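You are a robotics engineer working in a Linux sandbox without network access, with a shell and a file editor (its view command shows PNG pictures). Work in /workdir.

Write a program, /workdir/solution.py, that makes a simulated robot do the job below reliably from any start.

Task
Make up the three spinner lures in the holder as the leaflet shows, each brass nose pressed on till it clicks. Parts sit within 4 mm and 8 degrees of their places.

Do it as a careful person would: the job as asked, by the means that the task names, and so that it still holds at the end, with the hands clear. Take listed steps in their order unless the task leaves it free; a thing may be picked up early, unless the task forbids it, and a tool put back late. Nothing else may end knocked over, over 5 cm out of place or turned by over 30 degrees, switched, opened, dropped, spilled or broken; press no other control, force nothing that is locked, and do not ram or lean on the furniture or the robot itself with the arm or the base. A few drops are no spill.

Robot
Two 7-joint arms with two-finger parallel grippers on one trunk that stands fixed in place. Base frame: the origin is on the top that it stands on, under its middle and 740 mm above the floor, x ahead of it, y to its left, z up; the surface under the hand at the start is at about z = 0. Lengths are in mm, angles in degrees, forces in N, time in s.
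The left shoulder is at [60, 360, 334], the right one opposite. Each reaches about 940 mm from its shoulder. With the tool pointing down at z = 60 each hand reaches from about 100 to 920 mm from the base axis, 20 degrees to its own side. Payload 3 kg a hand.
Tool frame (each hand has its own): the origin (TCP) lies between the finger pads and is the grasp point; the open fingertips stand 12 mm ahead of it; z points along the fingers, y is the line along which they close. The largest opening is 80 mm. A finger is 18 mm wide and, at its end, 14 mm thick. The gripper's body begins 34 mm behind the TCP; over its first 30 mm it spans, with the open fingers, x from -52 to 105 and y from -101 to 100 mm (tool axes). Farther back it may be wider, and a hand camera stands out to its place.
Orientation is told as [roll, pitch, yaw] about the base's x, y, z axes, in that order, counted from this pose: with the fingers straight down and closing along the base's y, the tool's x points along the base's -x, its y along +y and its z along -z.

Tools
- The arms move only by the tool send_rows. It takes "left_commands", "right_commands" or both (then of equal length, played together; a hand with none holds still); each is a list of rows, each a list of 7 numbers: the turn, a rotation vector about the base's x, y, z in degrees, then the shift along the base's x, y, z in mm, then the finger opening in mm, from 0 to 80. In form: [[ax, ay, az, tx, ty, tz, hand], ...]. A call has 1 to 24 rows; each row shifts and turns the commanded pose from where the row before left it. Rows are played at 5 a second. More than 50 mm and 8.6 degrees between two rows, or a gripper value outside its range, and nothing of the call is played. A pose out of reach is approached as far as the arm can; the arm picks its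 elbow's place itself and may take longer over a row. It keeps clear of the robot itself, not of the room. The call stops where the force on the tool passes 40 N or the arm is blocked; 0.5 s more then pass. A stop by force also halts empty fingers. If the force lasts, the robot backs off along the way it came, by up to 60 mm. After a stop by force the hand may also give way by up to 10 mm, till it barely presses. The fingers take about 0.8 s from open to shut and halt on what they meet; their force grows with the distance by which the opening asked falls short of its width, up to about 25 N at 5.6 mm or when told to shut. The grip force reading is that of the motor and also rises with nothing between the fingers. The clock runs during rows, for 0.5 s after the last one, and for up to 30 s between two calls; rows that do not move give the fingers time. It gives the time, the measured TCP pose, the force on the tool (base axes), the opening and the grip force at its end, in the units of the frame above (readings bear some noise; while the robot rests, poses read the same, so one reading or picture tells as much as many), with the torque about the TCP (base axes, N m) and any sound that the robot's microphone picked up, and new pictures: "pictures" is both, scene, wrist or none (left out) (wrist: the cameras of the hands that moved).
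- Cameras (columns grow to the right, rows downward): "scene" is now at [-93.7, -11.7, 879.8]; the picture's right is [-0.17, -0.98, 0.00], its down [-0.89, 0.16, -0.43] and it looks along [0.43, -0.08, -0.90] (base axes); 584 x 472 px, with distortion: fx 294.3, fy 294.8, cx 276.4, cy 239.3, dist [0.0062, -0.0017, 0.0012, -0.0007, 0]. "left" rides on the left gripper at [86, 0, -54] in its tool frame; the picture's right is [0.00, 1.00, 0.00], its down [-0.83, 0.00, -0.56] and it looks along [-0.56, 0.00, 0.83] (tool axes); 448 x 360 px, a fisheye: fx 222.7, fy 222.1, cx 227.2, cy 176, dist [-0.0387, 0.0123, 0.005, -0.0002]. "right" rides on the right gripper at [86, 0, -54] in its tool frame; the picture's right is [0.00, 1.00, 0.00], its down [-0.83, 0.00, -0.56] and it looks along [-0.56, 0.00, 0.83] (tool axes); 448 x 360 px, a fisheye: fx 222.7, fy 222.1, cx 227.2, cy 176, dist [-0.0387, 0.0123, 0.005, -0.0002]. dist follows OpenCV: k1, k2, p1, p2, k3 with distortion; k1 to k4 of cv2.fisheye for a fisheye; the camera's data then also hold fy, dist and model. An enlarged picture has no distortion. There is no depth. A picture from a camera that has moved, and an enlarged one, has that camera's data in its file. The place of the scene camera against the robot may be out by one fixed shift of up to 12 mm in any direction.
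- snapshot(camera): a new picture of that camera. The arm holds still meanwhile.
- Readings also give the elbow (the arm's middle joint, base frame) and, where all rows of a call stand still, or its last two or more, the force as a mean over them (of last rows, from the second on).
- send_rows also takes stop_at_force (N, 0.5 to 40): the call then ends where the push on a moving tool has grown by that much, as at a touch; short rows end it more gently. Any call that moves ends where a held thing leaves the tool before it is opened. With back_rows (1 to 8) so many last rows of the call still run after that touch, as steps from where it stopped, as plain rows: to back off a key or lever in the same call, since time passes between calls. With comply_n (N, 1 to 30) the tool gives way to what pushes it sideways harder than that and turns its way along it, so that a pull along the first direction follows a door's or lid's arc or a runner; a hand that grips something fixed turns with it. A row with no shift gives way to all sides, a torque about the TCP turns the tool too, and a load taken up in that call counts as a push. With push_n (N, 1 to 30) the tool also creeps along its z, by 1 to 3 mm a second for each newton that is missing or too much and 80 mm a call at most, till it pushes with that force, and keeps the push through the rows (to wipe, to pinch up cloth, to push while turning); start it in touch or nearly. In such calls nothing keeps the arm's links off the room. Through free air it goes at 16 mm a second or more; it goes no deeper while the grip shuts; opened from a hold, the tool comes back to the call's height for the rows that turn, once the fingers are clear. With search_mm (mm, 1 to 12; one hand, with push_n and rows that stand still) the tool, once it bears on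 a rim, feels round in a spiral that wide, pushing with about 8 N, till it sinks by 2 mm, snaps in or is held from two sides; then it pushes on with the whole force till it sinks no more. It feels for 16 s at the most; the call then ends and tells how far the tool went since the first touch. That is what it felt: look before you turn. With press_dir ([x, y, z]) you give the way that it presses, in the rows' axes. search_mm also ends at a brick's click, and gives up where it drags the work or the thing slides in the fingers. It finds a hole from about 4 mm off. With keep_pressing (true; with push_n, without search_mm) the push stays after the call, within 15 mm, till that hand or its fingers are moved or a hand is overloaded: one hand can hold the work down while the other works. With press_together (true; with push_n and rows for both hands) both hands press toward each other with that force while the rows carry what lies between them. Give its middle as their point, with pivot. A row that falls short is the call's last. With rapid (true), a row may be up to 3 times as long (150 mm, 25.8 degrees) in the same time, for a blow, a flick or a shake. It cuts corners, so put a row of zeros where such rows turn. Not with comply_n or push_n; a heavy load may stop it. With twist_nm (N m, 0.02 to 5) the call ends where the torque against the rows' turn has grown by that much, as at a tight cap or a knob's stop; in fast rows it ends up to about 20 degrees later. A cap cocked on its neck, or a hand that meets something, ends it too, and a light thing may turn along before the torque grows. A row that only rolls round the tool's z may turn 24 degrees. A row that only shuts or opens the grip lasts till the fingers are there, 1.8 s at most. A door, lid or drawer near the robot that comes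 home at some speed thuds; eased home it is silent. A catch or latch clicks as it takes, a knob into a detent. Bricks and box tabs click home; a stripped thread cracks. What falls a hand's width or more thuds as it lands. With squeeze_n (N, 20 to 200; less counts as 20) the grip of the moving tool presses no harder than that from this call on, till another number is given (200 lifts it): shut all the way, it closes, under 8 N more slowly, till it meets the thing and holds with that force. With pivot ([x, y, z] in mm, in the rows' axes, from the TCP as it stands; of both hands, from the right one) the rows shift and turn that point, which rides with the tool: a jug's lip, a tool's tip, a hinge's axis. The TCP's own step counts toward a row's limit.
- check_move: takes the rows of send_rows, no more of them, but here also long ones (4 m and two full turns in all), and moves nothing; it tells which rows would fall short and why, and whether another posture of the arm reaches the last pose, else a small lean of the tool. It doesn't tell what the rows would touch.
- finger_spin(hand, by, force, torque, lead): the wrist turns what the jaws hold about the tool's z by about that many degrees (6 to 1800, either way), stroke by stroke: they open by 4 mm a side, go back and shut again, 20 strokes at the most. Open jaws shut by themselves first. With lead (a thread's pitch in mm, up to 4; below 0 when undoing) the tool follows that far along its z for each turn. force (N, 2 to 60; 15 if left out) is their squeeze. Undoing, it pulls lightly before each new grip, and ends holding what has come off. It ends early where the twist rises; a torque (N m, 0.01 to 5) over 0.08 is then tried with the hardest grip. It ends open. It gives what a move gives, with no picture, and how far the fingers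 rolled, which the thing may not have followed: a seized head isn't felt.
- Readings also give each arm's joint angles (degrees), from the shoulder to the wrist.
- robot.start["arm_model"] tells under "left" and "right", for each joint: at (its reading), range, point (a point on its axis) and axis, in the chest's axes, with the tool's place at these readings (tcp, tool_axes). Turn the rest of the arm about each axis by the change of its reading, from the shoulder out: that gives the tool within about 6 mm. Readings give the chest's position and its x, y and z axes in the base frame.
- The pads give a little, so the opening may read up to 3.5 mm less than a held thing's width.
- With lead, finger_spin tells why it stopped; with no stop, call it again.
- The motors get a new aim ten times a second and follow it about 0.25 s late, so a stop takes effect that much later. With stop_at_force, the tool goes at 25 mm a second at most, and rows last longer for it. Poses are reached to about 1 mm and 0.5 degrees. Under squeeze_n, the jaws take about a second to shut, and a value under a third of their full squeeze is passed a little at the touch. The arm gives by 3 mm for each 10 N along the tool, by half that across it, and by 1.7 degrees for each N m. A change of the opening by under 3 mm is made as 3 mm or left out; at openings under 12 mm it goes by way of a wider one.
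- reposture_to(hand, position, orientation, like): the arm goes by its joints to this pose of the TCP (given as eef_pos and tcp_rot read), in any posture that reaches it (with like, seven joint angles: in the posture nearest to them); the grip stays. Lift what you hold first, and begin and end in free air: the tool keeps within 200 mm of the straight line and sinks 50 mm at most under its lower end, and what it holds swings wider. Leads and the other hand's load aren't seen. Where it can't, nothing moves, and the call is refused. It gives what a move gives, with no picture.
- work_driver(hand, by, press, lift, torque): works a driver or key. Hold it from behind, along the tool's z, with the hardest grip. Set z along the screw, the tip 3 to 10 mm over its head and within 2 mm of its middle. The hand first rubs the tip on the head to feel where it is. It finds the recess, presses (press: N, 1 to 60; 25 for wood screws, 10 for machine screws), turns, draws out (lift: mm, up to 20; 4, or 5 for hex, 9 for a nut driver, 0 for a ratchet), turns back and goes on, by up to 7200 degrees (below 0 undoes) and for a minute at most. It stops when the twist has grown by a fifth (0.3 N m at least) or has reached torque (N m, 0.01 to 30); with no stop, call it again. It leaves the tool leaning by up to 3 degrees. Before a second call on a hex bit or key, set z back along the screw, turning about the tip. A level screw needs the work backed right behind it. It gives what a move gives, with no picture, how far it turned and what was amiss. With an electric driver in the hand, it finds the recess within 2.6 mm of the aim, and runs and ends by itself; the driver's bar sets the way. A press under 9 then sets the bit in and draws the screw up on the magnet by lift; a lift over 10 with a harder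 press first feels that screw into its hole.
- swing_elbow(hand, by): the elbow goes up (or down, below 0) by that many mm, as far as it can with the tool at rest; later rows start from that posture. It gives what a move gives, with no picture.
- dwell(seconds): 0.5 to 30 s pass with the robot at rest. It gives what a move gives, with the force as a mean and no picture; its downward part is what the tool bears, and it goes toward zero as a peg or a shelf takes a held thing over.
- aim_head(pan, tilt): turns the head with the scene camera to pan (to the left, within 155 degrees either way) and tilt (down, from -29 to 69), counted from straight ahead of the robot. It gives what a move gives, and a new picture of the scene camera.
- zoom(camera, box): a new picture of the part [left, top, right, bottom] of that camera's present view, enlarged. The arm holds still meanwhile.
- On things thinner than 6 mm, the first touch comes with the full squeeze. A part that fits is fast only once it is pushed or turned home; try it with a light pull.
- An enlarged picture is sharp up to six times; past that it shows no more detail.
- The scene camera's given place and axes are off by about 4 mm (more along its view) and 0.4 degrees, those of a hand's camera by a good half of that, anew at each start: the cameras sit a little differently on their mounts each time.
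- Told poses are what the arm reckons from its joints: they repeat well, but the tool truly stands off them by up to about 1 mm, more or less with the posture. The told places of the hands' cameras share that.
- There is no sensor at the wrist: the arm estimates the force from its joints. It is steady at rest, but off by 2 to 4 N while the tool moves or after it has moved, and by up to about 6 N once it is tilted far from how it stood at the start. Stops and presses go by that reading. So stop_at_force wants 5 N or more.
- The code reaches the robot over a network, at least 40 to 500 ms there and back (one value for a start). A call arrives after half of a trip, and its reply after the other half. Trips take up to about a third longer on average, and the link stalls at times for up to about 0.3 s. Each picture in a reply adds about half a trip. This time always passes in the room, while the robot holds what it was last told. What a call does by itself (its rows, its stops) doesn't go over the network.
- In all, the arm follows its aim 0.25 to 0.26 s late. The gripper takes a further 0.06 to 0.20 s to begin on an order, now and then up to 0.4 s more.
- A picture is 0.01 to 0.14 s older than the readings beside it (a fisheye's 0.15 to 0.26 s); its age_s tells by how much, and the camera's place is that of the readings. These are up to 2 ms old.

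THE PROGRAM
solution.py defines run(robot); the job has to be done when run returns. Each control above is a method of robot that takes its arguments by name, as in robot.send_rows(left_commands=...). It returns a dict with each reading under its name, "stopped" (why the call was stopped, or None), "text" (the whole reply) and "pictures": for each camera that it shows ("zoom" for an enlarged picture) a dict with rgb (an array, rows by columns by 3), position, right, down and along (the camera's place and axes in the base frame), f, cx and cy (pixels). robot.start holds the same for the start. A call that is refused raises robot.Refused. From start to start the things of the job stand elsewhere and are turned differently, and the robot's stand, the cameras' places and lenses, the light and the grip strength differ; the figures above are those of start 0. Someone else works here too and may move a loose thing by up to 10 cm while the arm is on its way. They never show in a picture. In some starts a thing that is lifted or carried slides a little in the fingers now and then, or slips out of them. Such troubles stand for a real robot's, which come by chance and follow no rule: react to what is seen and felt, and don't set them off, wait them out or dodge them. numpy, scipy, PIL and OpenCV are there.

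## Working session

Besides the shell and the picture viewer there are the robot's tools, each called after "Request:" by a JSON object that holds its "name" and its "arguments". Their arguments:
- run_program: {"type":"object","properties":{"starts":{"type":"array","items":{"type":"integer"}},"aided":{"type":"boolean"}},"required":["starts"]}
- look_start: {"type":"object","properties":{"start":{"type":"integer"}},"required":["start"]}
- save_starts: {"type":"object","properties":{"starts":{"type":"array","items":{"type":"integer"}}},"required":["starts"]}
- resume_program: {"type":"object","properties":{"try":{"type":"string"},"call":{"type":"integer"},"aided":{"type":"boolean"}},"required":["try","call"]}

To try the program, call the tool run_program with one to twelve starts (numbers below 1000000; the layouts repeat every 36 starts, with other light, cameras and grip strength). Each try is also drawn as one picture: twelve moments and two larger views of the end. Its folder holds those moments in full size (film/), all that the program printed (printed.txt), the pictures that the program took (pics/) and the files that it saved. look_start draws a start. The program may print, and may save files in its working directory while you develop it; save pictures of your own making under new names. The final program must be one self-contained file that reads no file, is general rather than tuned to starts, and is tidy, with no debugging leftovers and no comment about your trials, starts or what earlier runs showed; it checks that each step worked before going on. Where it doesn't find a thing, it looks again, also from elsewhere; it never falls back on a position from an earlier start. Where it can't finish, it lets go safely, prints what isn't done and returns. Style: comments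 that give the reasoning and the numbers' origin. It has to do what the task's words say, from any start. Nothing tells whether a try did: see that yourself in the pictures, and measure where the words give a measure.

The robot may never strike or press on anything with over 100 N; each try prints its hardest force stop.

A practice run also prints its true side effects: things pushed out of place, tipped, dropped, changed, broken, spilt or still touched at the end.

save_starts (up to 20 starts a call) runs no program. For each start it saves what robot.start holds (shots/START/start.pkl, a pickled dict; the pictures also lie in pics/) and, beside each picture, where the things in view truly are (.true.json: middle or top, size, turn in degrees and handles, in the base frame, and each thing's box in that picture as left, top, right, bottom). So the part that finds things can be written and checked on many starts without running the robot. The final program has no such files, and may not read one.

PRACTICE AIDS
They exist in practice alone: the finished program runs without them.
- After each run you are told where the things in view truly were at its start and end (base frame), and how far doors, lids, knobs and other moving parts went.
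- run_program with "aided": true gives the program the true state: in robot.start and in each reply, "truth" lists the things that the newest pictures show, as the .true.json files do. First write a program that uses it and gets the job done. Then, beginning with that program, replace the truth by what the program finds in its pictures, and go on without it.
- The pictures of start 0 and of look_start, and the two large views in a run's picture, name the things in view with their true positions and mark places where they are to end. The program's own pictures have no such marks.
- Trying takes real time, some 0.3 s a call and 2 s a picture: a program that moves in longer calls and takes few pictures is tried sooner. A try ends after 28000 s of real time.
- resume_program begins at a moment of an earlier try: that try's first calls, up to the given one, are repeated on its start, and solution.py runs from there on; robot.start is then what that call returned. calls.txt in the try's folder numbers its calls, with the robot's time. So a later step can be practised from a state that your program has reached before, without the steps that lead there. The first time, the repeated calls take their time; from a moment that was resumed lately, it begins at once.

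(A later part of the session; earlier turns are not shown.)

```bash
cd /workdir; sed -n 1,290p src/k_job.py
```

```text
# ---------------------------------------------------------------------------------------------
# The job
# ---------------------------------------------------------------------------------------------

ATTEMPTS = 14  # for each part; shifting it counts as one

# Where to feel for the way in. A bore or a hole takes what is within 1 to 1.3 mm of its middle;
# pictures are least sure along the line of sight, which is the first coordinate here.
PECKS = [radius * heading(yaw) for radius, yaws in ((0, (0, 0)), (1.6, (0, 180, 60, 240, 120, 300)), (3.2, (0, 180))) for yaw in yaws]


class Job:
    def __init__(self, robot):
        self.scout = Scout(robot)
        self.bench = self.scout.bench
        self.grip = None     # while a part is held
        self.hemmed = None   # while room is being made for a part
        # A refused call, or a picture that upsets a fit, is a setback like any other.
        self.setbacks = Setback, robot.Refused, ValueError, cv2.error

    @property
    def arm(self):
        return self.scout.active

    # Choosing

    def obstacles_later(self, arm, part, but=None):
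        """What will stand round a part when its turn comes, `but` for one lure."""
        scout, holder = self.scout, self.bench.holder
        things = scout.obstacles(arm, [part, *(other for other in scout.parts if other.shape is BODY), *scout.placed()])
        for lure in scout.lures:
            if lure is not but:
                things.append(post(lure.hole, 8, SEAT[NOSE] + 27 if part.shape is NOSE else WIRE_TIP))
                if SEAT[part.shape] >= SEAT[PROPELLER]:
                    things += footprints(lure.parts.get(PROPELLER, Fit(PROPELLER, at_height(lure.hole, SEAT[PROPELLER]), holder.axes)))
        return things

    def way_to_shift(self, part, arms, later=False):
        """The price and the best Grip or Shove for getting a part somewhere else, now or `later`."""
        then = {arm: self.obstacles_later(arm, part) for arm in arms}
        obstacles = then if later else {arm: self.scout.obstacles(arm, [part]) for arm in arms}
        found = sorted((grip for arm in arms for grip in takings(arm, part, obstacles[arm], rough=True)),
                       key=lambda grip: grip.pose.price)
        plans = [(grip.pose.price + least_set_down(grip), grip) for grip in distinct(found)]
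        # A shove is less sure than a fair grip, and stands nothing up.
        extra = 30 + AGAIN * (not stands(part))
        if best(plans)[0] > extra + 40 and not (part.shape is BODY and stands(part)):
            plans += [(price + extra, shove) for arm in arms
                      for price, shove in shoves(arm, part, obstacles[arm], then[arm]) + rolls(arm, part, obstacles[arm])]
        return best(plans)

    def way_to_thread(self, part, lure, arms, tilts=None):
        """The price and the best Grip that takes a part straight to the lure."""
        return best((grip.pose.price + pose.price, grip) for arm in arms for grip, pose in threadings(
            arm, takings(arm, part, self.scout.obstacles(arm, [part]), False, tilts),
            lure, self.bench.holder, self.scout.obstacles(arm, lure.parts.values())))

    def choose(self, part, lure, arms, reluctance):
        """A Grip or Shove for the part, or None; and whether that takes it straight to the lure."""
        price, grip = self.way_to_thread(part, lure, arms)
        if price > reluctance:
            shifting_price, plan = self.way_to_shift(part, arms)
            if shifting_price + reluctance < price:
                return plan, False
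        return grip, True

    def spots(self, part, next_arm):
        """Places on the bench and the boards to put a part on for `next_arm`, the best first."""
        spots = self.bench.spot(*np.meshgrid(np.arange(-60, 320, 15.0), np.arange(60, 760, 15.0))).reshape(-1, 3)
        for board in self.bench.boards:
            spots[beside(self.bench.outline(board), spots) < -25, 2] = BOARD_TOP
        things = self.obstacles_later(self.arm, part) + self.scout.obstacles(self.arm)
        if part.shape is BODY:
            # It is as much in the way of the other parts as they would be in its way, were they as tall.
            things += [post(other.middle, 0, WIRE_TIP) for other in self.scout.parts]
        if self.hemmed:
            things.append(post(self.hemmed.middle, 70, WIRE_TIP))
        room = roominess(things, spots)
        # The poorer the grip, the shorter the way had better be.
        cost = 100 * (1 - room) + (0.02 + 0.004 * max(self.grip.cost - 30, 0)) * level_distance(spots.T, self.arm.place)
        # An arm can turn and tilt its hand most freely at 350 to 530 from its base.
        for arm, weight in ((self.arm, 0.1), (next_arm, 0.25)):
            cost += weight * np.maximum(np.abs(level_distance(spots.T, arm.base) - 440) - 90, 0)
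        chosen = []
        for index in np.argsort(cost):
            if len(chosen) < 6 and room[index] > 0.3 and all(level_distance(spots[index], spot) > 45 for spot in chosen):
                chosen.append(spots[index])
        return chosen

    def next_steps(self, arm, part):
        """The grips that would get a part further, each at the cost of all that follows from it."""
        if not ready(part):
            options = [replace(grip, cost=grip.cost + least_set_down(grip)) for grip in grips(part, rough=True) if grip.cost < AGAIN]
            return sorted(options, key=lambda grip: grip.cost)[:24]
        lure = self.lure_for(part)
        options, costs = [grip for grip in grips(part, rough=False) if grip.cost < AGAIN], {}
        for grip, pose in threadings(arm, options, lure, self.bench.holder, self.obstacles_later(arm, part, but=lure)):
            costs[grip.likeness] = min(costs.get(grip.likeness, np.inf), pose.price)
        return [replace(grip, cost=grip.cost + costs[grip.likeness]) for grip in options if grip.likeness in costs]

    def lure_for(self, part):
        lures = self.scout.lacking(part.shape) or self.scout.lures
        return min(lures, key=lambda lure: part.mismatch[PALETTE[part.shape][lure.mark]])

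    def settings(self, spot, next_arm, steps):
        """Poses for putting the held part down on a spot, at a cost that includes the next step.

        `steps` keeps the grips for that step from one spot to the next.
        """
        arm, grip, found = self.arm, self.grip, []
        for tilt, offset, cost in set_downs(grip):
            moves = [(grip.release, spot + turn(yaw * UP) @ offset, tool_axes(yaw, tilt), LIFT, cost) for yaw in YAWS]
            poses = [pose for pose in rated(arm, self.scout.obstacles(arm), moves) if np.isfinite(pose.cost)]
            landings = [landed(grip.held.carried(pose.place, pose.axes), spot[2]) for pose in poses]
            if poses:
                if tilt not in steps:
                    steps[tilt] = self.next_steps(next_arm, landings[0])
                moves = [step.taking(landing) for landing in landings for step in steps[tilt]]
                costs = [pose.price for pose in rated(next_arm, self.obstacles_later(next_arm, grip.held), moves)]
                onward = np.reshape(costs, (len(poses), -1)).min(axis=1, initial=3 * AGAIN)
                found += [replace(pose, cost=pose.cost + more) for pose, more in zip(poses, onward)]
        return found

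    # Handling

    def check_hold(self, square=True):
        """The opening tells whether the part is still there, and whether it is still `square` to the pads."""
        name, width = self.grip.held.shape.name, self.grip.width
        if self.arm.gap < 0.6:
            raise Slipped(f"the {name} is not in the fingers")
        if square and abs(self.arm.gap - width) > 2.5:
            raise Setback(f"the {name} has turned in the fingers")

    def come_down(self, pose):
        """Lower the hand into a pose, unless it meets something."""
        arm = pose.arm
        if not (arm.move(pose.place + 8 * UP, pose.axes, step=5, touch=8) and arm.move(pose.place, step=2, touch=7)):
            pose.shun()
            raise Setback(f"the {arm.side} hand met something on its way down")
        arm.trim(pose.place)

    def pick(self, part, grip):
        arm, pose = grip.pose.arm, grip.pose
        self.scout.go([pose])
        arm.set_fingers(grip.opening)
        self.come_down(pose)
        arm.set_fingers(0)
        if not 0.6 < arm.gap < grip.opening - 2:
            pose.shun()
            arm.set_fingers(grip.opening)
            raise Setback(f"the fingers missed the {part.shape.name}")
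        # Closing centres the part between the pads.
        held = part.seen_from(arm.place, arm.axes)
        self.grip = replace(grip, held=replace(held, place=held.place + [0, grip.held.middle[1] - held.middle[1], 0]))
        self.scout.parts.remove(part)
        try:
            free = arm.move(pose.place + LIFT * UP, step=5, touch=15)
            self.check_hold(square=False)
            if free and part.shape is BODY:
                # One that has slid down the fingers would drag the rack along.
                free = self.look_in_hand() and np.linalg.norm(self.grip.held.place - held.place) < 12 or not stands(part)
            if not free:
                arm.move(pose.place, step=2, touch=5.5)
                self.let_go(pose.place[2] + LIFT, cramped=True)
                self.scout.parts.append(part)
                raise Setback(f"the {part.shape.name} has not come up with the hand")
        except Setback:
            pose.shun()
            raise

    def let_go(self, z, cramped=False):
        """Open the fingers and rise to z; if `cramped`, they open fully only there. Returns where the part was left."""
        arm, grip, self.grip = self.arm, self.grip, None
        part = grip.held.carried(arm.place, arm.axes)
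        arm.set_fingers(grip.opening if cramped else grip.release)
        arm.move(at_height(arm.aim, z), step=10)
        if arm.opening < grip.release:
            arm.set_fingers(grip.release)
        return part

    def put_down(self, elsewhere=True):
        """Put the held part back or `elsewhere`: where it can best be taken from again, standing if it can."""
        scout, arm, grip = self.scout, self.arm, self.grip
        self.check_hold(square=False)
        for lure in scout.lures:
            lure.doubtful = False
        back = replace(grip.pose, cost=10 * AGAIN * elsewhere)
        steps = {next_arm: {} for next_arm in (scout.arms[0], arm) if elsewhere}
        spots = [(rank, spot, next_arm) for next_arm in steps for rank, spot in enumerate(self.spots(grip.held, next_arm))]
        poses = [back]
        for rank, spot, next_arm in sorted(spots, key=lambda entry: entry[0]):
            if min(pose.price for pose in poses) > least_set_down(grip) + 60 + 10 * rank:
                poses += self.settings(spot, next_arm, steps[next_arm])
        pose = scout.go(poses, grip.load)
        self.check_hold(square=False)
        if arm.move(pose.place + 12 * UP, pose.axes, step=5, touch=8):
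            arm.move(pose.place, step=1.5, touch=5.5)
        part = self.let_go(pose.place[2] + LIFT, cramped=pose is back)
        scout.parts.append(part if pose is back else landed(part, self.bench.ground(part.middle)))
        # Where this may have led nowhere, the next try is to go differently.
        if pose.cost > 3 * AGAIN:
            pose.shun()
        if pose.cost > 3 * AGAIN or not ready(scout.parts[-1]):
            grip.pose.shun()

    def shove(self, part, shove):
        scout, arm, pose = self.scout, shove.pose.arm, shove.pose
        scout.go([pose], self.grip.load if self.grip else ())
        arm.set_fingers(0)
        begin, end = shove.stroke
        if shove.from_above:
            self.come_down(replace(pose, place=pose.place + 4 * UP))
            if not arm.move(pose.place - 2.5 * UP, step=1, touch=5.5):
                arm.move(arm.aim - 1.7 * UP, loaded=True)  # some 5 N, by the give of the arm
            through = arm.move(arm.aim + end - begin, step=3, touch=12, loaded=True)
        else:
            self.come_down(pose)
            pose.shun()  # should the part stay where it is, the next try is to go differently
            through = arm.move(begin, step=3, touch=7)
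            if through:
                arm.trim(begin)
                through = arm.move(arm.aim + end - begin, step=4, touch=8)
                arm.move(end - 3 * unit(end - begin) if through else begin, step=5)
            if not through:
                arm.move(pose.place, step=5)
        arm.move(arm.aim + LIFT * UP, step=5)
        scout.parts.remove(part)
        scout.parts.append(replace(part, place=part.place + through * shove.shift))

    def look_in_hand(self):
        """Measure how the part sits in the fingers now. False if the picture does not tell."""
        arm, held = self.arm, self.grip.held
        expected = held.carried(arm.place, arm.axes)
        pictures = [arm.look(expected.middle + 10 * UP * (held.shape is BODY), 45 if held.shape is BODY else 28)]

        def hidden(points, _):
            local = (points - arm.place) @ arm.axes
            return (np.abs(local[:, 1]) > arm.gap / 2 - 0.5) & (local[:, 2] < 14)

        # One view tells little along its line of sight; a part is likelier to have slid down than aside.
        frame = np.c_[np.cross(arm.axes[:, 1], UP), arm.axes[:, 1], UP]
        slides = np.arange(-34 if held.shape is BODY else -12, 6, 0.5)
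        shifts = np.array(list(itertools.product([0], (-1, -0.5, 0, 0.5, 1), slides))) @ frame.T
        sway, pivot = (0.7, arm.place) if held.shape is BODY else (4, expected.middle)
        turns = [2.5 * sway * k * frame[:, 1] for k in (0, -1, 1, -2, 2, -3, 3, -4, 4)]
        turns += [spin * UP for spin in (-8, 8, -16, 16, -24, 24) if held.shape in (PROPELLER, NOSE)]
        fits = []
        for vector in turns:
            guess = scan([expected.seen_from(pivot, np.eye(3)).carried(pivot, turn(vector))], pictures, shifts, 0.5, hidden)[0]
            fits.append(refine(guess, pictures, (0.4, 1.5, 3), (0.7, sway, 3), frame, hidden=hidden))
        # Nor does it tell much of a swing between the pads, so a turn counts only if it fits clearly better.
        fit = max(fits, key=lambda fit: fit.share + (0.2 if held.shape is BODY else 0.08) * (fit is fits[0]))
        if fit.share > SURE:
            self.grip.held = fit.seen_from(arm.place, arm.axes)
        return fit.share > SURE

    def find_entry(self, lure):
        """Measure the tip of the lure's wire or, while it has none, the middle of its hole."""
        if not lure.parts:
            hole = find_hole(lure.hole, self.arm.look_twice(lure.hole, 30, 20))
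            return hole.place if hole else lure.hole
        # The more the camera is raised, the more the fingers stand between it and the tip.
        body, top, aside = lure.parts[BODY], [*lure.parts.values()][-1], 25 * max(self.arm.axes[2, 0], 0)
        bare = HOLDER_TOP + 10 if top is body else top.points[:, 2].max() + 1
        pictures = self.arm.look_twice(at_height(body.place, (bare + WIRE_TIP) / 2), (WIRE_TIP - bare) / 2 + 15, 20, aside)
        fit = find_standing([replace(body, place=at_height(body.place, SEAT[BODY]))], pictures, lambda points, _: points[:, 2] < bare, 5)
        if fit:
            return fit.place + 90 * fit.axes[:, 2]
        # The grey wire may not stand out from the bench, but a bore keeps it within 0.8 mm of its middle.
        fit = find_standing([top], pictures, None, 4)
        return fit and at_height(fit.place, WIRE_TIP)

    def thread(self, lure):
        """Bring the held part onto the lure's wire, or a body into its hole, and let go."""
        scout, arm, grip = self.scout, self.arm, self.grip
        shape = grip.held.shape
        self.check_hold()
        plans = threadings(arm, [grip], lure, self.bench.holder, scout.obstacles(arm, lure.parts.values()))
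        pose = scout.go([pose for _, pose in plans], grip.load)
        hover = pose.place + pose.rise * UP
        release = grip.held.carried(pose.place, pose.axes)
        self.check_hold()
        lure.doubtful = True
        arm.heard.clear()
        for peck in PECKS:
            # A miss may push the wire aside or the part up, so both are measured each time.
            entry = self.find_entry(lure)
            arm.move(hover, pose.axes)
            self.check_hold()
            # The fingers hide much of a small part, but a body that is not made out has swung aside.
```

```bash
cd /workdir; sed -n 290,560p src/k_job.py
```

```text
            # The fingers hide much of a small part, but a body that is not made out has swung aside.
            swung = not self.look_in_hand() and shape is BODY
            part = grip.held.carried(arm.place, arm.axes)
            if entry is None or swung or part.tilt > 12:
                pose.shun()
                raise Setback("the wire is not to be seen" if entry is None else f"the {shape.name} has turned in the fingers")
            askew = np.linalg.norm(turn_between(part.axes, release.axes)) > 3
            axes = release.axes @ grip.held.axes.T if askew else pose.axes
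            mouth = axes @ grip.held.place
            above = entry + turn((yaw_of(axes[:, 1]) - 90) * UP) @ peck + 3.5 * UP - mouth
            arm.move(above, axes, step=5)
            arm.trim(above)
            self.check_hold()
            if arm.move(arm.aim - 10 * UP, step=1, touch=5.5):
                break
            arm.move(at_height(arm.aim, above[2] + HOVER), pose.axes, step=5)
        else:
            pose.shun()
            raise Setback(f"the {shape.name} does not go on")
        arm.move(at_height(arm.aim, release.place[2] - mouth[2]), step=1 if shape is NOSE else 2, touch=7)
        if shape is NOSE:
            self.press(lure)
        self.check_seat(lure, self.let_go(max(hover[2], WIRE_TIP + 22) + 13 * (shape is NOSE)), close=True)
        lure.doubtful = False

    def press(self, lure):
        """Push down on the nose, a millimetre at a time, until it has clicked and been followed home.

        A push fit takes up to 30 N, and 5 mm of give in the arm are 10 N or more. The nose itself
        has 1.2 mm to go: much more means that it slides in the fingers.
        """
        arm, start = self.arm, self.arm.place[2]
        for _ in range(20):
            arm.move(arm.aim - UP, loaded=True)
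            lure.clicked = any("snap" in sound or "click" in sound for sound in arm.heard)
            if lure.clicked and arm.place[2] - arm.aim[2] > 5 or arm.force[2] > 30 or start - arm.place[2] > 3:
                break
        arm.move(at_height(arm.aim, arm.place[2]), loaded=True)

    def press_with_fingertips(self, lure):
        """Press on the eye of a nose that the grip alone did not get home."""
        nose = lure.parts[NOSE]
        axes = [tool_axes(yaw) for yaw in YAWS]
        place = nose.place + (27 + 12) * UP
        pose = self.scout.go([pose for arm in self.scout.arms for pose in
                              arm.rate(self.scout.obstacles(arm, lure.parts.values()), [place] * len(axes), axes, 0, 15)])
        arm = pose.arm
        arm.set_fingers(0)
        arm.trim(place + 15 * UP)
        arm.heard.clear()
        if not arm.move(arm.aim - 20 * UP, step=1, touch=5.5):
            self.press(lure)
        arm.move(place + 20 * UP, step=10)
        arm.set_fingers(20)
        self.check_seat(lure, nose)

    def check_seat(self, lure, part, close=False):
        """See that the part sits on the lure: from where the hand is, if `close`, then from elsewhere."""
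        shape, known = part.shape, part.shape in lure.parts
        guess = Fit(shape, at_height(lure.hole, SEAT[shape]), turn(yaw_of(part.axes[:, 0]) * UP))
        guesses = [guess.turned(yaw * UP) for yaw in (range(0, 180, 10) if shape is PROPELLER else [0])]
        hidden = covered_by([self.bench.outline(self.bench.holder)], guess.place)
        middle, reach = (guess.place + 50 * UP, 50) if shape is BODY else (guess.middle, 34)
        lure.parts.setdefault(shape, guess)
        try:
            for here in (close, False):
                pictures, pose = (self.arm.look_twice(middle, reach, 20), None) if here else self.scout.glance(middle, reach, lure.parts[shape])
                fit = find_standing(guesses, pictures, hidden, 4 + SEAT[shape] / 8, range(-4, 14), 1 if shape is BODY else 4)
                if fit:
                    break
                if pose:
                    pose.arm.fruitless.append(pose.posture)
        finally:
            if not known:
                del lure.parts[shape]
        if not fit:
            if close:
                self.scout.lose(shape, lure.hole)
            raise Setback(f"the {shape.name} is not to be seen on the {MARKS[lure.mark]} lure")
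        lure.parts[shape] = fit
        if abs(fit.place[2] - SEAT[shape]) > 3.5:
            lure.trouble = f"its {shape.name} sits {fit.place[2] - SEAT[shape]:+.0f} mm off its height"

    # The steps

    def carry_out(self, part, plan):
        if isinstance(plan, Shove):
            self.shove(part, plan)
        else:
            self.pick(part, plan)
            self.put_down()

    def shift(self, part, plan):
        """Get a part out of the way."""
        print(f"moving the {part.colour} {part.shape.name} to where there is more room")
        part = self.scout.remeasure(part, plan.pose)
        _, plan = self.way_to_shift(part, [plan.pose.arm])
        if plan is None:
            raise Setback(f"no room to take the {part.shape.name}")
        self.carry_out(part, plan)
        self.scout.remeasure(self.scout.parts[-1])

    def sweep_out(self, part):
        """Sweep a part out from where the fingers do not reach, with a body that is borrowed from the rack."""
        scout, plans, onward = self.scout, [], {}

        def paddles(arm, bodies, tilt):
            return [(grip.pose.price, (body, grip)) for body in bodies if body.shape is BODY and stands(body)
                    for grip in takings(arm, body, scout.obstacles(arm, [body]), False, [tilt])]

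        # Taken with the camera low, a body lies flat once the hand is tilted the other way.
        for arm, tilt in itertools.product(scout.arms, (-45, -39, -33, -24)):
            price, paddle = best(paddles(arm, scout.parts, tilt))
            for more, shove in shoves(arm, part, scout.obstacles(arm, [part]), self.obstacles_later(arm, part), paddle[1]) if paddle else ():
                key, swept = tuple(np.round(shove.shift)), replace(part, place=part.place + shove.shift)
                if key not in onward:
                    onward[key] = min([2 * AGAIN] + [grip.pose.price for other in scout.arms
                                                     for grip in takings(other, swept, scout.obstacles(other, [part]), True)])
                plans.append((0.3 * price + more + onward[key], (*paddle, shove)))
        _, plan = best(plans)
        if plan is None:
            raise Hopeless(f"the {part.colour} {part.shape.name} is out of the hands' reach")
        print(f"sweeping the {part.colour} {part.shape.name} out into the open")
        body, grip, shove = plan
        _, paddle = best(paddles(grip.pose.arm, [scout.remeasure(body, grip.pose)], grip.tilt))
        if paddle:
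            self.pick(*paddle)
            self.shove(part, shove)
            swept = scout.parts[-1]
            self.put_down(elsewhere=False)
            scout.remeasure(swept)

    def prepare(self):
        """Move the parts that the wires would make hard to get at, then those at the foot of the mast."""
        scout, left = self.scout, []
        for _ in range(2 * ATTEMPTS):
            self.attempt(scout.retrieve)
            parts = [part for part in scout.parts if part.shape is not BODY and part not in left]
            by_holder = [part for part in parts if beside(self.bench.outline(self.bench.holder), part.middle) < 110]
            by_mast = [part for part in parts if np.hypot(*part.middle[:2]) < 140]
            if not by_holder + by_mast:
                return
            part = (by_holder + by_mast)[0]
            later = self.way_to_shift(part, scout.arms, later=True)[0] if by_holder else np.inf
            now, plan = self.way_to_shift(part, scout.arms) if later > 45 else (np.inf, None)
            if not by_holder and now > 2.5 * AGAIN and not isinstance(self.attempt(self.sweep_out, part), Hopeless):
                continue
            # What is awkward in any case is better done while there is room to try again.
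            if now + (15 if later < 70 + AGAIN * (not stands(part)) else -15) < later:
                self.attempt(self.shift, part, plan)
            else:
                left.append(part)

    def make_room(self, part):
        self.hemmed = part
        for other in sorted(self.scout.parts, key=lambda other: level_distance(other.middle, part.middle)):
            if other is not part and level_distance(other.middle, part.middle) < 110:
                _, plan = self.way_to_shift(other, self.scout.arms)
                if plan:
                    return self.shift(other, plan)
        # It is struck off the map, so that any other of its kind is tried or searched for first.
        self.scout.parts.remove(part)
        self.scout.blanks.append(part.middle)
        raise Hopeless(f"no room to take the {part.colour} {part.shape.name}")

    def advance(self, shape, lure, attempt):
        """Do the next thing toward getting such a part onto the lure."""
        scout, self.hemmed = self.scout, None
        if shape in lure.parts:
            return self.press_with_fingertips(lure)
        if lure.doubtful:
            # A part that left the fingers over the lure may have found its own way.
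            lure.doubtful = False
            return self.check_seat(lure, Fit(shape, lure.hole, self.bench.holder.axes))
        scout.retrieve()
        part, reluctance = scout.find(shape, lure), 70 + 25 * attempt
        plan, _ = self.choose(part, lure, scout.arms, reluctance)
        if plan is None:
            return self.make_room(part)
        part = scout.remeasure(part, plan.pose)
        if part not in scout.choices(shape, lure):
            return
        plan, direct = self.choose(part, lure, [plan.pose.arm], reluctance)
        if plan and direct:
            self.pick(part, plan)
            self.thread(lure)
        elif plan:
            self.carry_out(part, plan)

    def attempt(self, action, *arguments):
        """Run a step with an empty hand. After a setback, get the hand clear and return the setback."""
        self.scout.count_bodies()
        try:
            if self.grip:
                self.put_down()
            action(*arguments)
        except self.setbacks as setback:
            print(setback)
            if isinstance(setback, Slipped) and self.grip:
                grip, self.grip = self.grip, None
                self.scout.lose(grip.held.shape, self.arm.place)
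                with suppress(*self.setbacks):
                    self.arm.set_fingers(grip.opening)  # an eye or a blade is too thin to be felt, and may still be caught
            if self.arm and self.arm.place[2] < 135:
                with suppress(*self.setbacks):
                    z = max([self.arm.place[2] + LIFT] + [thing.top + 30 for thing in self.scout.unsure])
                    self.arm.move(at_height(self.arm.place, z), self.arm.axes, step=10)
            return setback

    def fit(self, shape, lure):
        """Get such a part onto the lure, or note why not."""
        setbacks = []
        for attempt in range(ATTEMPTS):
            setbacks += filter(None, [self.attempt(self.advance, shape, lure, attempt)])
            if lure.trouble:
                return
            if lure.has(shape):
                return print(f"{MARKS[lure.mark]} lure: {PALETTE[shape][lure.mark]} {shape.name} in place")
            if sum(isinstance(setback, Hopeless) for setback in setbacks) == 2:
                break
        lure.trouble = str(setbacks[-1]) if setbacks else f"its {shape.name} could not be fitted"

    def do(self):
        scout = self.scout
        for step in (scout.set_up, scout.take_stock, scout.correct_head):
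            if all(self.attempt(step) for _ in range(3)) and not scout.lures:
                return
        self.attempt(scout.search, scout.missing)
        self.prepare()
        # A lure that had to be given up gets a second chance when the bench is emptier.
        for _ in range(2):
            for lure in scout.lures:
                if not lure.has(NOSE):
                    lure.trouble = ""
            for shape, lure in itertools.product(SEAT, scout.lures):
                if not (lure.trouble or lure.has(shape)):
                    self.fit(shape, lure)

    def finish(self):
        """Leave the hands empty and out of the way."""
        if all(self.attempt(self.scout.park) for _ in range(3)) and self.grip:
            # There is no way to a better place, so the part is set down on what lies below it.
            with suppress(*self.setbacks):
                self.arm.move(at_height(self.arm.place, 0), self.arm.axes, step=2, touch=6)
                self.let_go(200)


def run(robot):
    job = Job(robot)
    job.do()
    job.finish()
    for lure in job.scout.lures:
        print(f"The {MARKS[lure.mark]} lure is " + (f"not done: {lure.trouble}." if lure.trouble else "done."))
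    if not job.scout.lures:
        print("No lure is done: the holder could not be measured.")
```

```bash
cd /workdir; cat src/g_bench.py src/h_know.py
```

```text
# ---------------------------------------------------------------------------------------------
# The bench
# ---------------------------------------------------------------------------------------------

def best_rectangle(image, length, width, yaws):
    """Column, row and turn of the rectangle (in pixels) that stands out most from its border."""
    reach = int(np.hypot(length, width) / 2) + 8
    x, y = np.meshgrid(*[np.arange(-reach, reach + 1.0)] * 2)
    best = []
    for yaw in yaws:
        edge = beside(block((0, 0), yaw, length, width, 0), np.dstack([x, y]))
        inner, border = edge < 0, (edge > 0) & (edge < 6)
        scores = cv2.filter2D(image, -1, (inner / inner.sum() - border / border.sum()).astype(np.float32))
        _, score, _, (column, row) = cv2.minMaxLoc(scores)
        best.append((score, column, row, yaw))
    return max(best)


def paint(image, colours):
    """1 where the image has one of the bodies' colours."""
    hue, saturation, _ = cv2.split(cv2.cvtColor(np.float32(image), cv2.COLOR_RGB2HSV))
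    # Yellow lies 18 degrees of hue from the wood; nothing comes near green or blue.
    return np.float32(np.any([(np.abs(hue - TINTS[colour][0]) < (9 if colour == "yellow" else 30))
                              & (saturation > TINTS[colour][1] / 2) for colour in colours], axis=0))


def shadow(obstacle, eye, z):
    """Points that span what an obstacle hides from a camera, on the level z."""
    x, y, cos, sin, half_length, half_width, top, rounding, bottom = obstacle
    corners = cuboid(2 * half_length, 2 * half_width, top - bottom) @ [[cos, sin, 0], [-sin, cos, 0], [0, 0, 1]]
    corners = (corners[:, None] + circle(rounding + 2, bottom, (x, y), sides=12)).reshape(-1, 3)
    corners[:, 2] = np.minimum(corners[:, 2], 0.7 * eye[2])
    return eye + (corners - eye) * (eye[2] - z) / (eye[2] - corners[:, 2:])


class Bench:
    """Where the large things stand. `inward` points at the wall, `along` runs beside it."""

    def __init__(self, robot):
        self.robot = robot
        # The robot stands on the bench at 45 degrees to the wall, its head turned to the work.
        self.side = 1 if robot.start["head pan, tilt"][0] < 0 else -1
        self.inward, self.along = heading(45 * self.side), heading(-45 * self.side)
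        self.camera_error = np.zeros(6)
        self.tiles, self.boards, self.holder, self.rack, self.leaflet = [], [], None, None, None

    def spot(self, inward, along, z=0.0):
        return np.multiply.outer(inward, self.inward) + np.multiply.outer(along, self.along) + z * UP

    def photograph(self):
        """Cover the reach of both arms with enlarged pictures of the head camera."""
        whole = Picture(self.robot.aim_head(pan=-30 * self.side, tilt=62)["pictures"]["scene"])
        boxes = [whole.box_round(self.spot(inward, along), 175) for inward in (-20, 260) for along in range(-100, 900, 230)]
        self.tiles = [Picture(self.robot.zoom(camera="scene", box=box)["pictures"]["zoom"]) for box in boxes]

    @property
    def pictures(self):
        return [tile.corrected(self.camera_error) for tile in self.tiles]

    def uncorrected(self, place):
        """Where something that is seen at the place would be seen without the camera's correction."""
        raw, picture = self.tiles[0], self.pictures[0]
        return raw.eye + raw.axes @ picture.axes.T @ (place - picture.eye)

    def top_view(self, pictures, pitch, z, obstacles=()):
        """The pictures joined into a view from above, with the grey of the bench as 1 in each colour.

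        Returns the view, where it is known, and the places of its pixels. What the obstacles hide
        is left out.
        """
        points = self.spot(*np.meshgrid(np.arange(-240, 500, pitch), np.arange(-220, 980, pitch), indexing="ij"), z)
        view, known = np.ones(points.shape, np.float32), np.zeros(points.shape[:2], bool)
        for picture in pictures:
            colours, inside = picture.sample(points)
            colours, inside = colours + np.float32(8), inside.astype(np.uint8)
            for obstacle in obstacles:
                hidden = (shadow(obstacle, picture.eye, z) - points[0, 0]) @ np.c_[self.along, self.inward] / pitch
                cv2.fillConvexPoly(inside, cv2.convexHull(np.round(hidden).astype(np.int32)), 0)
            shared, new = (inside > 0) & known, (inside > 0) & ~known
            if new.any():
                # Each picture has an exposure of its own.
                ratios = view[shared] / colours[shared] if shared.sum() > 100 else 1 / colours[new]
                view[new] = colours[new] * np.median(ratios, axis=0)
                known |= new
        if known.any():
            view[known] /= np.median(view[known], axis=0)
        return view, known, points

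    def map(self):
        """Find the leaflet, the holder, the two boards and the rack."""
        pitch = 2.0
        view, _, points = self.top_view(self.pictures, pitch, 6)
        inward = points @ self.inward
        light = cv2.blur(view.min(axis=2), (3, 3))
        wood = (view[..., 0] > 1.5 * view[..., 2]).astype(np.float32)

        count, labels, stats, _ = cv2.connectedComponentsWithStats(((light > 1.3) & (inward > 200)).astype(np.uint8))
        paper = labels == 1 + np.argmax(stats[1:, cv2.CC_STAT_AREA]) if count > 1 else labels < 0
        if paper.sum() * pitch ** 2 < 8000:
            raise Setback("the leaflet is not to be seen")
        # Its foot is the longest side of its outline that faces the robot.
        hull = cv2.approxPolyDP(cv2.convexHull(cv2.findNonZero(paper.astype(np.uint8))), 2, True)[:, 0]
        sides = [(a, b) for a, b in zip(hull, np.roll(hull, -1, axis=0)) if b[0] > a[0]]
        a, b = (points[row, column] for column, row in max(sides, key=lambda ends: ends[1][0] - ends[0][0]))
        self.leaflet = at_height((a + b) / 2, 0), unit(b - a)
        behind = (points - self.leaflet[0]) @ self.behind_leaflet > -6

        def find(shape, image, yaws):
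            length, width, _ = np.ptp(shape.points, axis=0)
            score, column, row, yaw = best_rectangle(image, length / pitch, width / pitch, yaws)
            if score < 0.15:
                raise Setback(f"the {shape.name} is not to be seen")
            direction = np.cos(np.radians(yaw)) * self.along + np.sin(np.radians(yaw)) * self.inward
            fit = self.measure(Fit(shape, at_height(points[row, column], 0), turn(yaw_of(direction) * UP)))
            image[beside(self.outline(fit), points) < 4] = image.min()
            return fit

        if self.holder is None:
            self.holder = find(HOLDER, np.where(behind | (inward < -40), 1, np.clip(light, 1, 1.6)), range(-6, 7, 3))
        wood[behind] = 0
        self.boards = [find(BOARD, wood, range(-90, 90, 3)) for _ in range(2)]
        self.rack = find(RACK, wood, range(-90, 90, 3))

    def measure(self, guess):
        """Fit a thing that stands flat on the bench in the head camera's pictures."""
        pictures = sorted(self.pictures, key=lambda p: np.abs(p.project(guess.middle) - np.array(p.rgb.shape[1::-1]) / 2).max())[:2]
        guesses = [replace(guess, axes=turn(yaw * UP) @ guess.axes) for yaw in (-3, -1.5, 0, 1.5, 3)]
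        return refine(scan(guesses, pictures, lattice(18, 1), blur=1.5)[0], pictures, (3, 3, 0), (0, 0, 2))

    @property
    def behind_leaflet(self):
        return self.side * np.cross(UP, self.leaflet[1])

    @staticmethod
    def outline(fit):
        return block(fit.place, yaw_of(fit.axes[:, 0]), *np.ptp(fit.shape.points, axis=0))

    def ground(self, place):
        return BOARD_TOP * any(beside(self.outline(board), place) < 0 for board in self.boards)

    def robot_parts(self):
        """The wall, the arms' bases and the head's mast, as the cameras show them."""
        things = [block(self.spot(1050, 0), yaw_of(self.inward), 1000, 4000, 2000), post((60, 360), 95, 420), post((60, -360), 95, 420)]
        # The mast's foot is overhung by a bar with a round rear end. From there it leans back by 32 in 146.
        things += [post((0, 0), 49.5, 80), block((-15, 0), 0, 160, 42, 105, 6, bottom=76), block((-80, 0), 0, 0, 0, 112, 43, bottom=76)]
        return things + [block((-32 * k - 16, 0), 0, 32, 0, 250 + 146 * k, 24, bottom=104 + 146 * k) for k in range(6)]

    def tall_things(self):
        """All that stands up from the bench, but for the boards."""
        if self.leaflet is None:
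            # Not mapped yet: keep above the leaflet's height everywhere.
            return self.robot_parts() + [block(self.spot(250, 450), yaw_of(self.along), 1000, 700, 270)]
        things = self.robot_parts() + [self.outline(self.holder), self.outline(self.rack)]
        yaw = yaw_of(self.holder.axes[:, 0])
        for x in (-30, 30):
            # The holder's four lugs, with their bolts.
            things.append(block(self.holder.place + x * self.holder.axes[:, 0], yaw, 24, 92, 4))
            things += [post(self.holder.place + self.holder.axes @ [x, y, 0], 5, 6.5) for y in (-35, 35)]
        return things + self.tent()

    def tent(self):
        """The leaflet is a tent 420 wide, 193 deep and 265 high."""
        foot, direction = self.leaflet
        return [block(foot + 96 * self.behind_leaflet, yaw_of(direction), 430, 197 - z * 193 / 265, z + 26.5)
                for z in np.arange(0, 265, 26.5)]

    def obstacles(self):
        things = self.tall_things()
        for board in self.boards:
            things.append(self.outline(board))
            things += [post(board.place + board.axes @ [x, y, 0], 2, 18) for x in (-62, 0, 62) for y in (-36, 36)]
        return things

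    def patches(self, pictures, colours):
        """Places where any of the colours covers as much as half a body does, the largest first."""
        pitch = 2.0
        view, known, points = self.top_view(pictures, pitch, 20, self.robot_parts() + self.tent())
        strength = cv2.GaussianBlur(paint(view, colours) * known, (0, 0), 8 / pitch)
        peaks = (strength == cv2.dilate(strength, np.ones((21, 21)))) & (strength > 0.25)
        return points[peaks][np.argsort(-strength[peaks])]

    def blobs(self, pictures, standing):
        """Places where something the size of a part stands out, with its strength, the plainest first.

        `standing` holds further obstacles that are to be left out of the pictures.
        """
        pitch = 1.5
        view, known, points = self.top_view(pictures, pitch, 8, self.tall_things() + standing)
        tone = np.log(cv2.GaussianBlur(view, (0, 0), 0.5))
        # What is hidden is taken for bare bench, as bright as the bench near by.
        bare = (known & (np.abs(tone[..., 0] - tone[..., 2]) < 0.15)).astype(np.float32)
        near = cv2.blur(tone * bare[..., None], (61, 61)) / (cv2.blur(bare, (61, 61))[..., None] + 1e-3)
        tone = np.where(known[..., None], tone, near)
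        # Channels: brightness, and two of hue, which no shadow changes.
        tone = cv2.transform(tone, np.array([[0.6, 0.6, 0.6], [1.4, 0, -1.4], [0.8, -1.6, 0.8]]))
        # A part differs from what lies round it in every direction; the edge of a board does not.
        yaws = [*range(0, 360, 20), *(yaw_of(board.axes[:, 0]) + k for board in self.boards for k in (0, 90, 180, 270))]
        contrast = np.full(known.shape, 0.6, np.float32)
        for yaw in yaws:
            differences = []
            for distance in (17, 30):
                column, row = distance / pitch * heading(yaw) @ np.c_[self.along, self.inward]
                step = tone - cv2.warpAffine(tone, np.float32([[1, 0, -column], [0, 1, -row]]), known.shape[::-1],
                                             borderMode=cv2.BORDER_REPLICATE)
                # Shadows take away up to about a quarter of the light.
                step[..., 0] = np.maximum(np.maximum(step[..., 0], 0), -0.7 * step[..., 0] - 0.25)
                differences.append(np.sqrt(cv2.transform(step ** 2, np.ones((1, 3)))))
            contrast = np.minimum(contrast, np.maximum(*differences))
        strength = cv2.GaussianBlur(np.maximum(contrast - 0.07, 0) * known, (0, 0), 4.5 / pitch)
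        peaks = (strength == cv2.dilate(strength, np.ones((11, 11)))) & (strength > 0.05)
        return sorted(zip(strength[peaks], points[peaks]), key=lambda peak: -peak[0])


# ---------------------------------------------------------------------------------------------
# Telling the parts apart
# ---------------------------------------------------------------------------------------------

SURE = 0.55  # a part that is there bears out 0.6 to 0.9 of its outline, clutter up to 0.45


def attitudes(shape, leaning):
    """Axes in which the shape rests on a flat top or, if `leaning`, against an edge as well."""
    # Each entry: roll about the shape's x, pitch about its y, and the yaws worth telling apart.
    if shape is PROPELLER:
        flat = [(0, 0, range(0, 180, 10)), (90, 0, range(0, 180, 10))]
        more = [(roll, pitch, range(0, 180, 10)) for roll, pitch in ((30, 0), (-30, 0))]
        more += [(roll, 18, range(0, 360, 10)) for roll in (0, 45, 90, 135)]
    elif shape is NOSE:
        flat = [(0, 0, range(0, 180, 15)), (0, 90, range(0, 360, 12))]
        more = [(0, pitch, range(0, 360, 12)) for pitch in (22, 45, 68, 112)]
    elif shape is BODY:
        flat = [(0, 0, [0])] + [(0, pitch, range(0, 360, 8)) for pitch in (30, 60, 90)]
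        more = [(0, pitch, range(4, 360, 8)) for pitch in range(10, 120, 10)]
    else:
        flat = [(0, 0, [0]), (0, 90, range(0, 180, 20))]
        more = [(0, pitch, range(0, 360, 30)) for pitch in (22, 45, 68)]
    return [turn(yaw * UP) @ turn([0, pitch, 0]) @ turn([roll, 0, 0])
            for roll, pitch, yaws in flat + (more if leaning else []) for yaw in yaws]


def recognise(pictures, place, shapes, obstacles, reach):
    """The best fit of any of the shapes with its middle within `reach` of the place, or None."""
    hidden = covered_by(obstacles, place)

    def guesses(shape, middle, leaning):
        return [Fit(shape, middle - axes @ shape.middle, axes) for axes in attitudes(shape, leaning)]

    fits = []
    for shape in shapes:
        # A part's middle may be anywhere from 5 above the bench to 7 above the holder, a body's to 20.
        middle, shifts = at_height(place, 17), lattice(reach, 1.2, range(-12, 29 if shape is BODY else 16, 3))
        shifts = shifts[~np.any([thing.holds(middle + shifts, -1) for thing in obstacles], axis=0)]
        for picture in pictures if shape is BODY else ():
            # Any straight edge bears out much of a body's outline, so its middle has to be on paint.
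            painted = cv2.GaussianBlur(paint(picture.rgb, MARKS), (0, 0), 4 * picture.pixels_per_mm(place))
            shifts = shifts[map_coordinates(painted, picture.project(middle + shifts).T[::-1], order=0) > 0.4]
        rough = scan(guesses(shape, middle, False), pictures, shifts, 1.2) if len(shifts) else []
        if rough and rough[0].share > 0.2:
            close = scan(guesses(shape, rough[0].middle, True), pictures, lattice(4, 0.8, range(-4, 5, 2)))
            upright = [guess for guess in (rough if shape is BODY else close[3:]) if guess.tilt < 1][:1]
            close = [refine(guess, pictures, (2, 2, 2), (12, 12, 12), hidden=hidden) for guess in close[:3] + upright]
            # A bead looks much the same from all sides; in doubt it stands as beads mostly do.
            fits.append(max(close, key=lambda fit: fit.share + 0.04 * (fit.tilt < 8)))
    # A straight edge or a hole's rim can pass for a part, but that part would lie half inside something.
    fits = [fit for fit in fits if fit.share > SURE and fit.length > 30
            and not any(thing.holds(fit.middle, 2) or thing.holds(fit.middle - 3 * UP, -3) for thing in obstacles)]
    if not fits:
        return None
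    fit = max(fits, key=lambda fit: fit.evidence)
    if fit.shape not in (NOSE, BODY) and fit.tilt > 90:
        fit = fit.turned(180 * fit.axes[:, 0])  # beads and propellers are alike at both ends
    return coloured(settled(fit), pictures)


def find_standing(guesses, pictures, hidden, reach, heights=(0,), sway=1):
    """A thing that stands like a guess, give or take `sway` degrees, within `reach` and at one of the heights; or None."""
    rough = scan(guesses, pictures, lattice(reach, 0.8, heights), hidden=hidden)[0]
    fit = refine(rough, pictures, (2, 2, min(np.ptp(heights), 2)), (sway, sway, 5), hidden=hidden)
    return coloured(fit, pictures) if fit.share > SURE and fit.length > 15 else None


def find_hole(place, pictures):
    """The rim of the holder's hole that lies within 4 mm of the place, or None."""
    hole = refine(scan([Fit(HOLE, place, np.eye(3))], pictures, lattice(4, 0.5))[0], pictures, (2, 2, 0), (0, 0, 0))
    return hole if hole.share > 0.6 else None


def settled(fit):
    """A fit that is all but upright or lying is exactly so, and rests on the nearest top."""
    for pitch in (0, 90):
        # The outline of a bead tells its tilt only to some 10 degrees.
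        if abs(fit.tilt - pitch) < {BODY: 6, NOSE: 8}.get(fit.shape, 14):
            fit = fit.turned((fit.tilt - pitch) * unit(np.cross(fit.axes[:, 2], UP)))
    gaps = fit.points[:, 2].min() - LEVELS
    gap = gaps[np.abs(gaps).argmin()]
    return replace(fit, place=fit.place - gap * UP) if abs(gap) < 2.5 else fit


def tint_mismatch(rgb, surroundings, colour):
    """The squared distance from a colour, in units of what light and camera make it vary by."""
    rgb = np.asarray(rgb) + 4.0
    chroma = rgb / rgb.max() @ np.exp(2j * np.pi / 3 * np.arange(3))
    hue, saturation, brightness = TINTS[colour]
    return (saturation * abs(chroma) * (2 * np.sin((np.angle(chroma) - np.radians(hue)) / 2) / 0.07) ** 2
            + ((abs(chroma) - saturation) / 0.1) ** 2
            + (np.log(rgb.max() / (np.max(surroundings) + 4.0) / brightness) / 0.3) ** 2)


def coloured(fit, pictures):
    inner, outer = [], []
    for picture in pictures:
        mask = np.zeros(picture.rgb.shape[:2], np.uint8)
        for solid in PAINTED.get(fit.shape, fit.shape.solids):
            pixels = picture.project(fit.place + solid @ fit.axes.T)
            cv2.fillConvexPoly(mask, cv2.convexHull(np.round(pixels).astype(np.int32)), 1)
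        inner.append(picture.rgb[cv2.erode(mask, np.ones((5, 5))) > 0])
        outer.append(picture.rgb[mask == 0])
    grey = [[128, 128, 128]]  # stands in where the part lies outside the pictures
    inner, outer = (np.median(np.vstack([*pixels, grey]), axis=0) for pixels in (inner, outer))
    return replace(fit, mismatch={colour: tint_mismatch(inner, outer, colour) for colour in PALETTE[fit.shape]})


def footprints(fit):
    """Obstacles that stand for a part."""
    if fit.shape is BODY and fit.tilt < 20:
        # As thick as the body all the way up: a thin wire would pass between the hand's balls.
        wire = 90 * fit.axes[:, 2]
        return [block(fit.place + wire / 2, yaw_of(wire), np.hypot(*wire[:2]), 0, fit.points[:, 2].max(), 7.5)]
    things = []
    for points in [fit.place + solid @ fit.axes.T for solid in fit.shape.solids] if fit.shape is BODY else [fit.points]:
        middle, (length, width), yaw = cv2.minAreaRect(points[:, :2].astype(np.float32))
        rounding = 0.4 * min(length, width)
        things.append(block(middle, yaw, length - 2 * rounding, width - 2 * rounding, points[:, 2].max(), rounding, points[:, 2].min()))
    return things


def camera_error(sightings, spread, slack, places, guess=(), views=0):
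    """Solve for a camera's error (see Picture.corrected) from where things showed in its pictures.

    `sightings` holds (number of the view, picture, key, apparent place). places(unknowns) gives
    the true places by their keys, and `guess` starts those unknowns off. The error is expected to
    be as large as `spread`, and each of the `views` to be out by `slack` on its own.
    """
    def misfit(values):
        error, unknowns, shifts = np.split(values, [6, 6 + len(guess)])
        true, shifts = places(unknowns), shifts.reshape(-1, 3)
        misses = [(picture.corrected(error).project(true[key] + shifts[view]) - picture.project(apparent))
                  / picture.pixels_per_mm(apparent) for view, picture, key, apparent in sightings]
        return np.r_[error / spread, shifts.ravel() / slack, np.ravel(misses) / (slack / 3)]

    values = least_squares(misfit, np.r_[np.zeros(6), guess, np.zeros(3 * views)], loss="soft_l1", f_scale=2.0).x
    return values[:6], values[6:6 + len(guess)]
```

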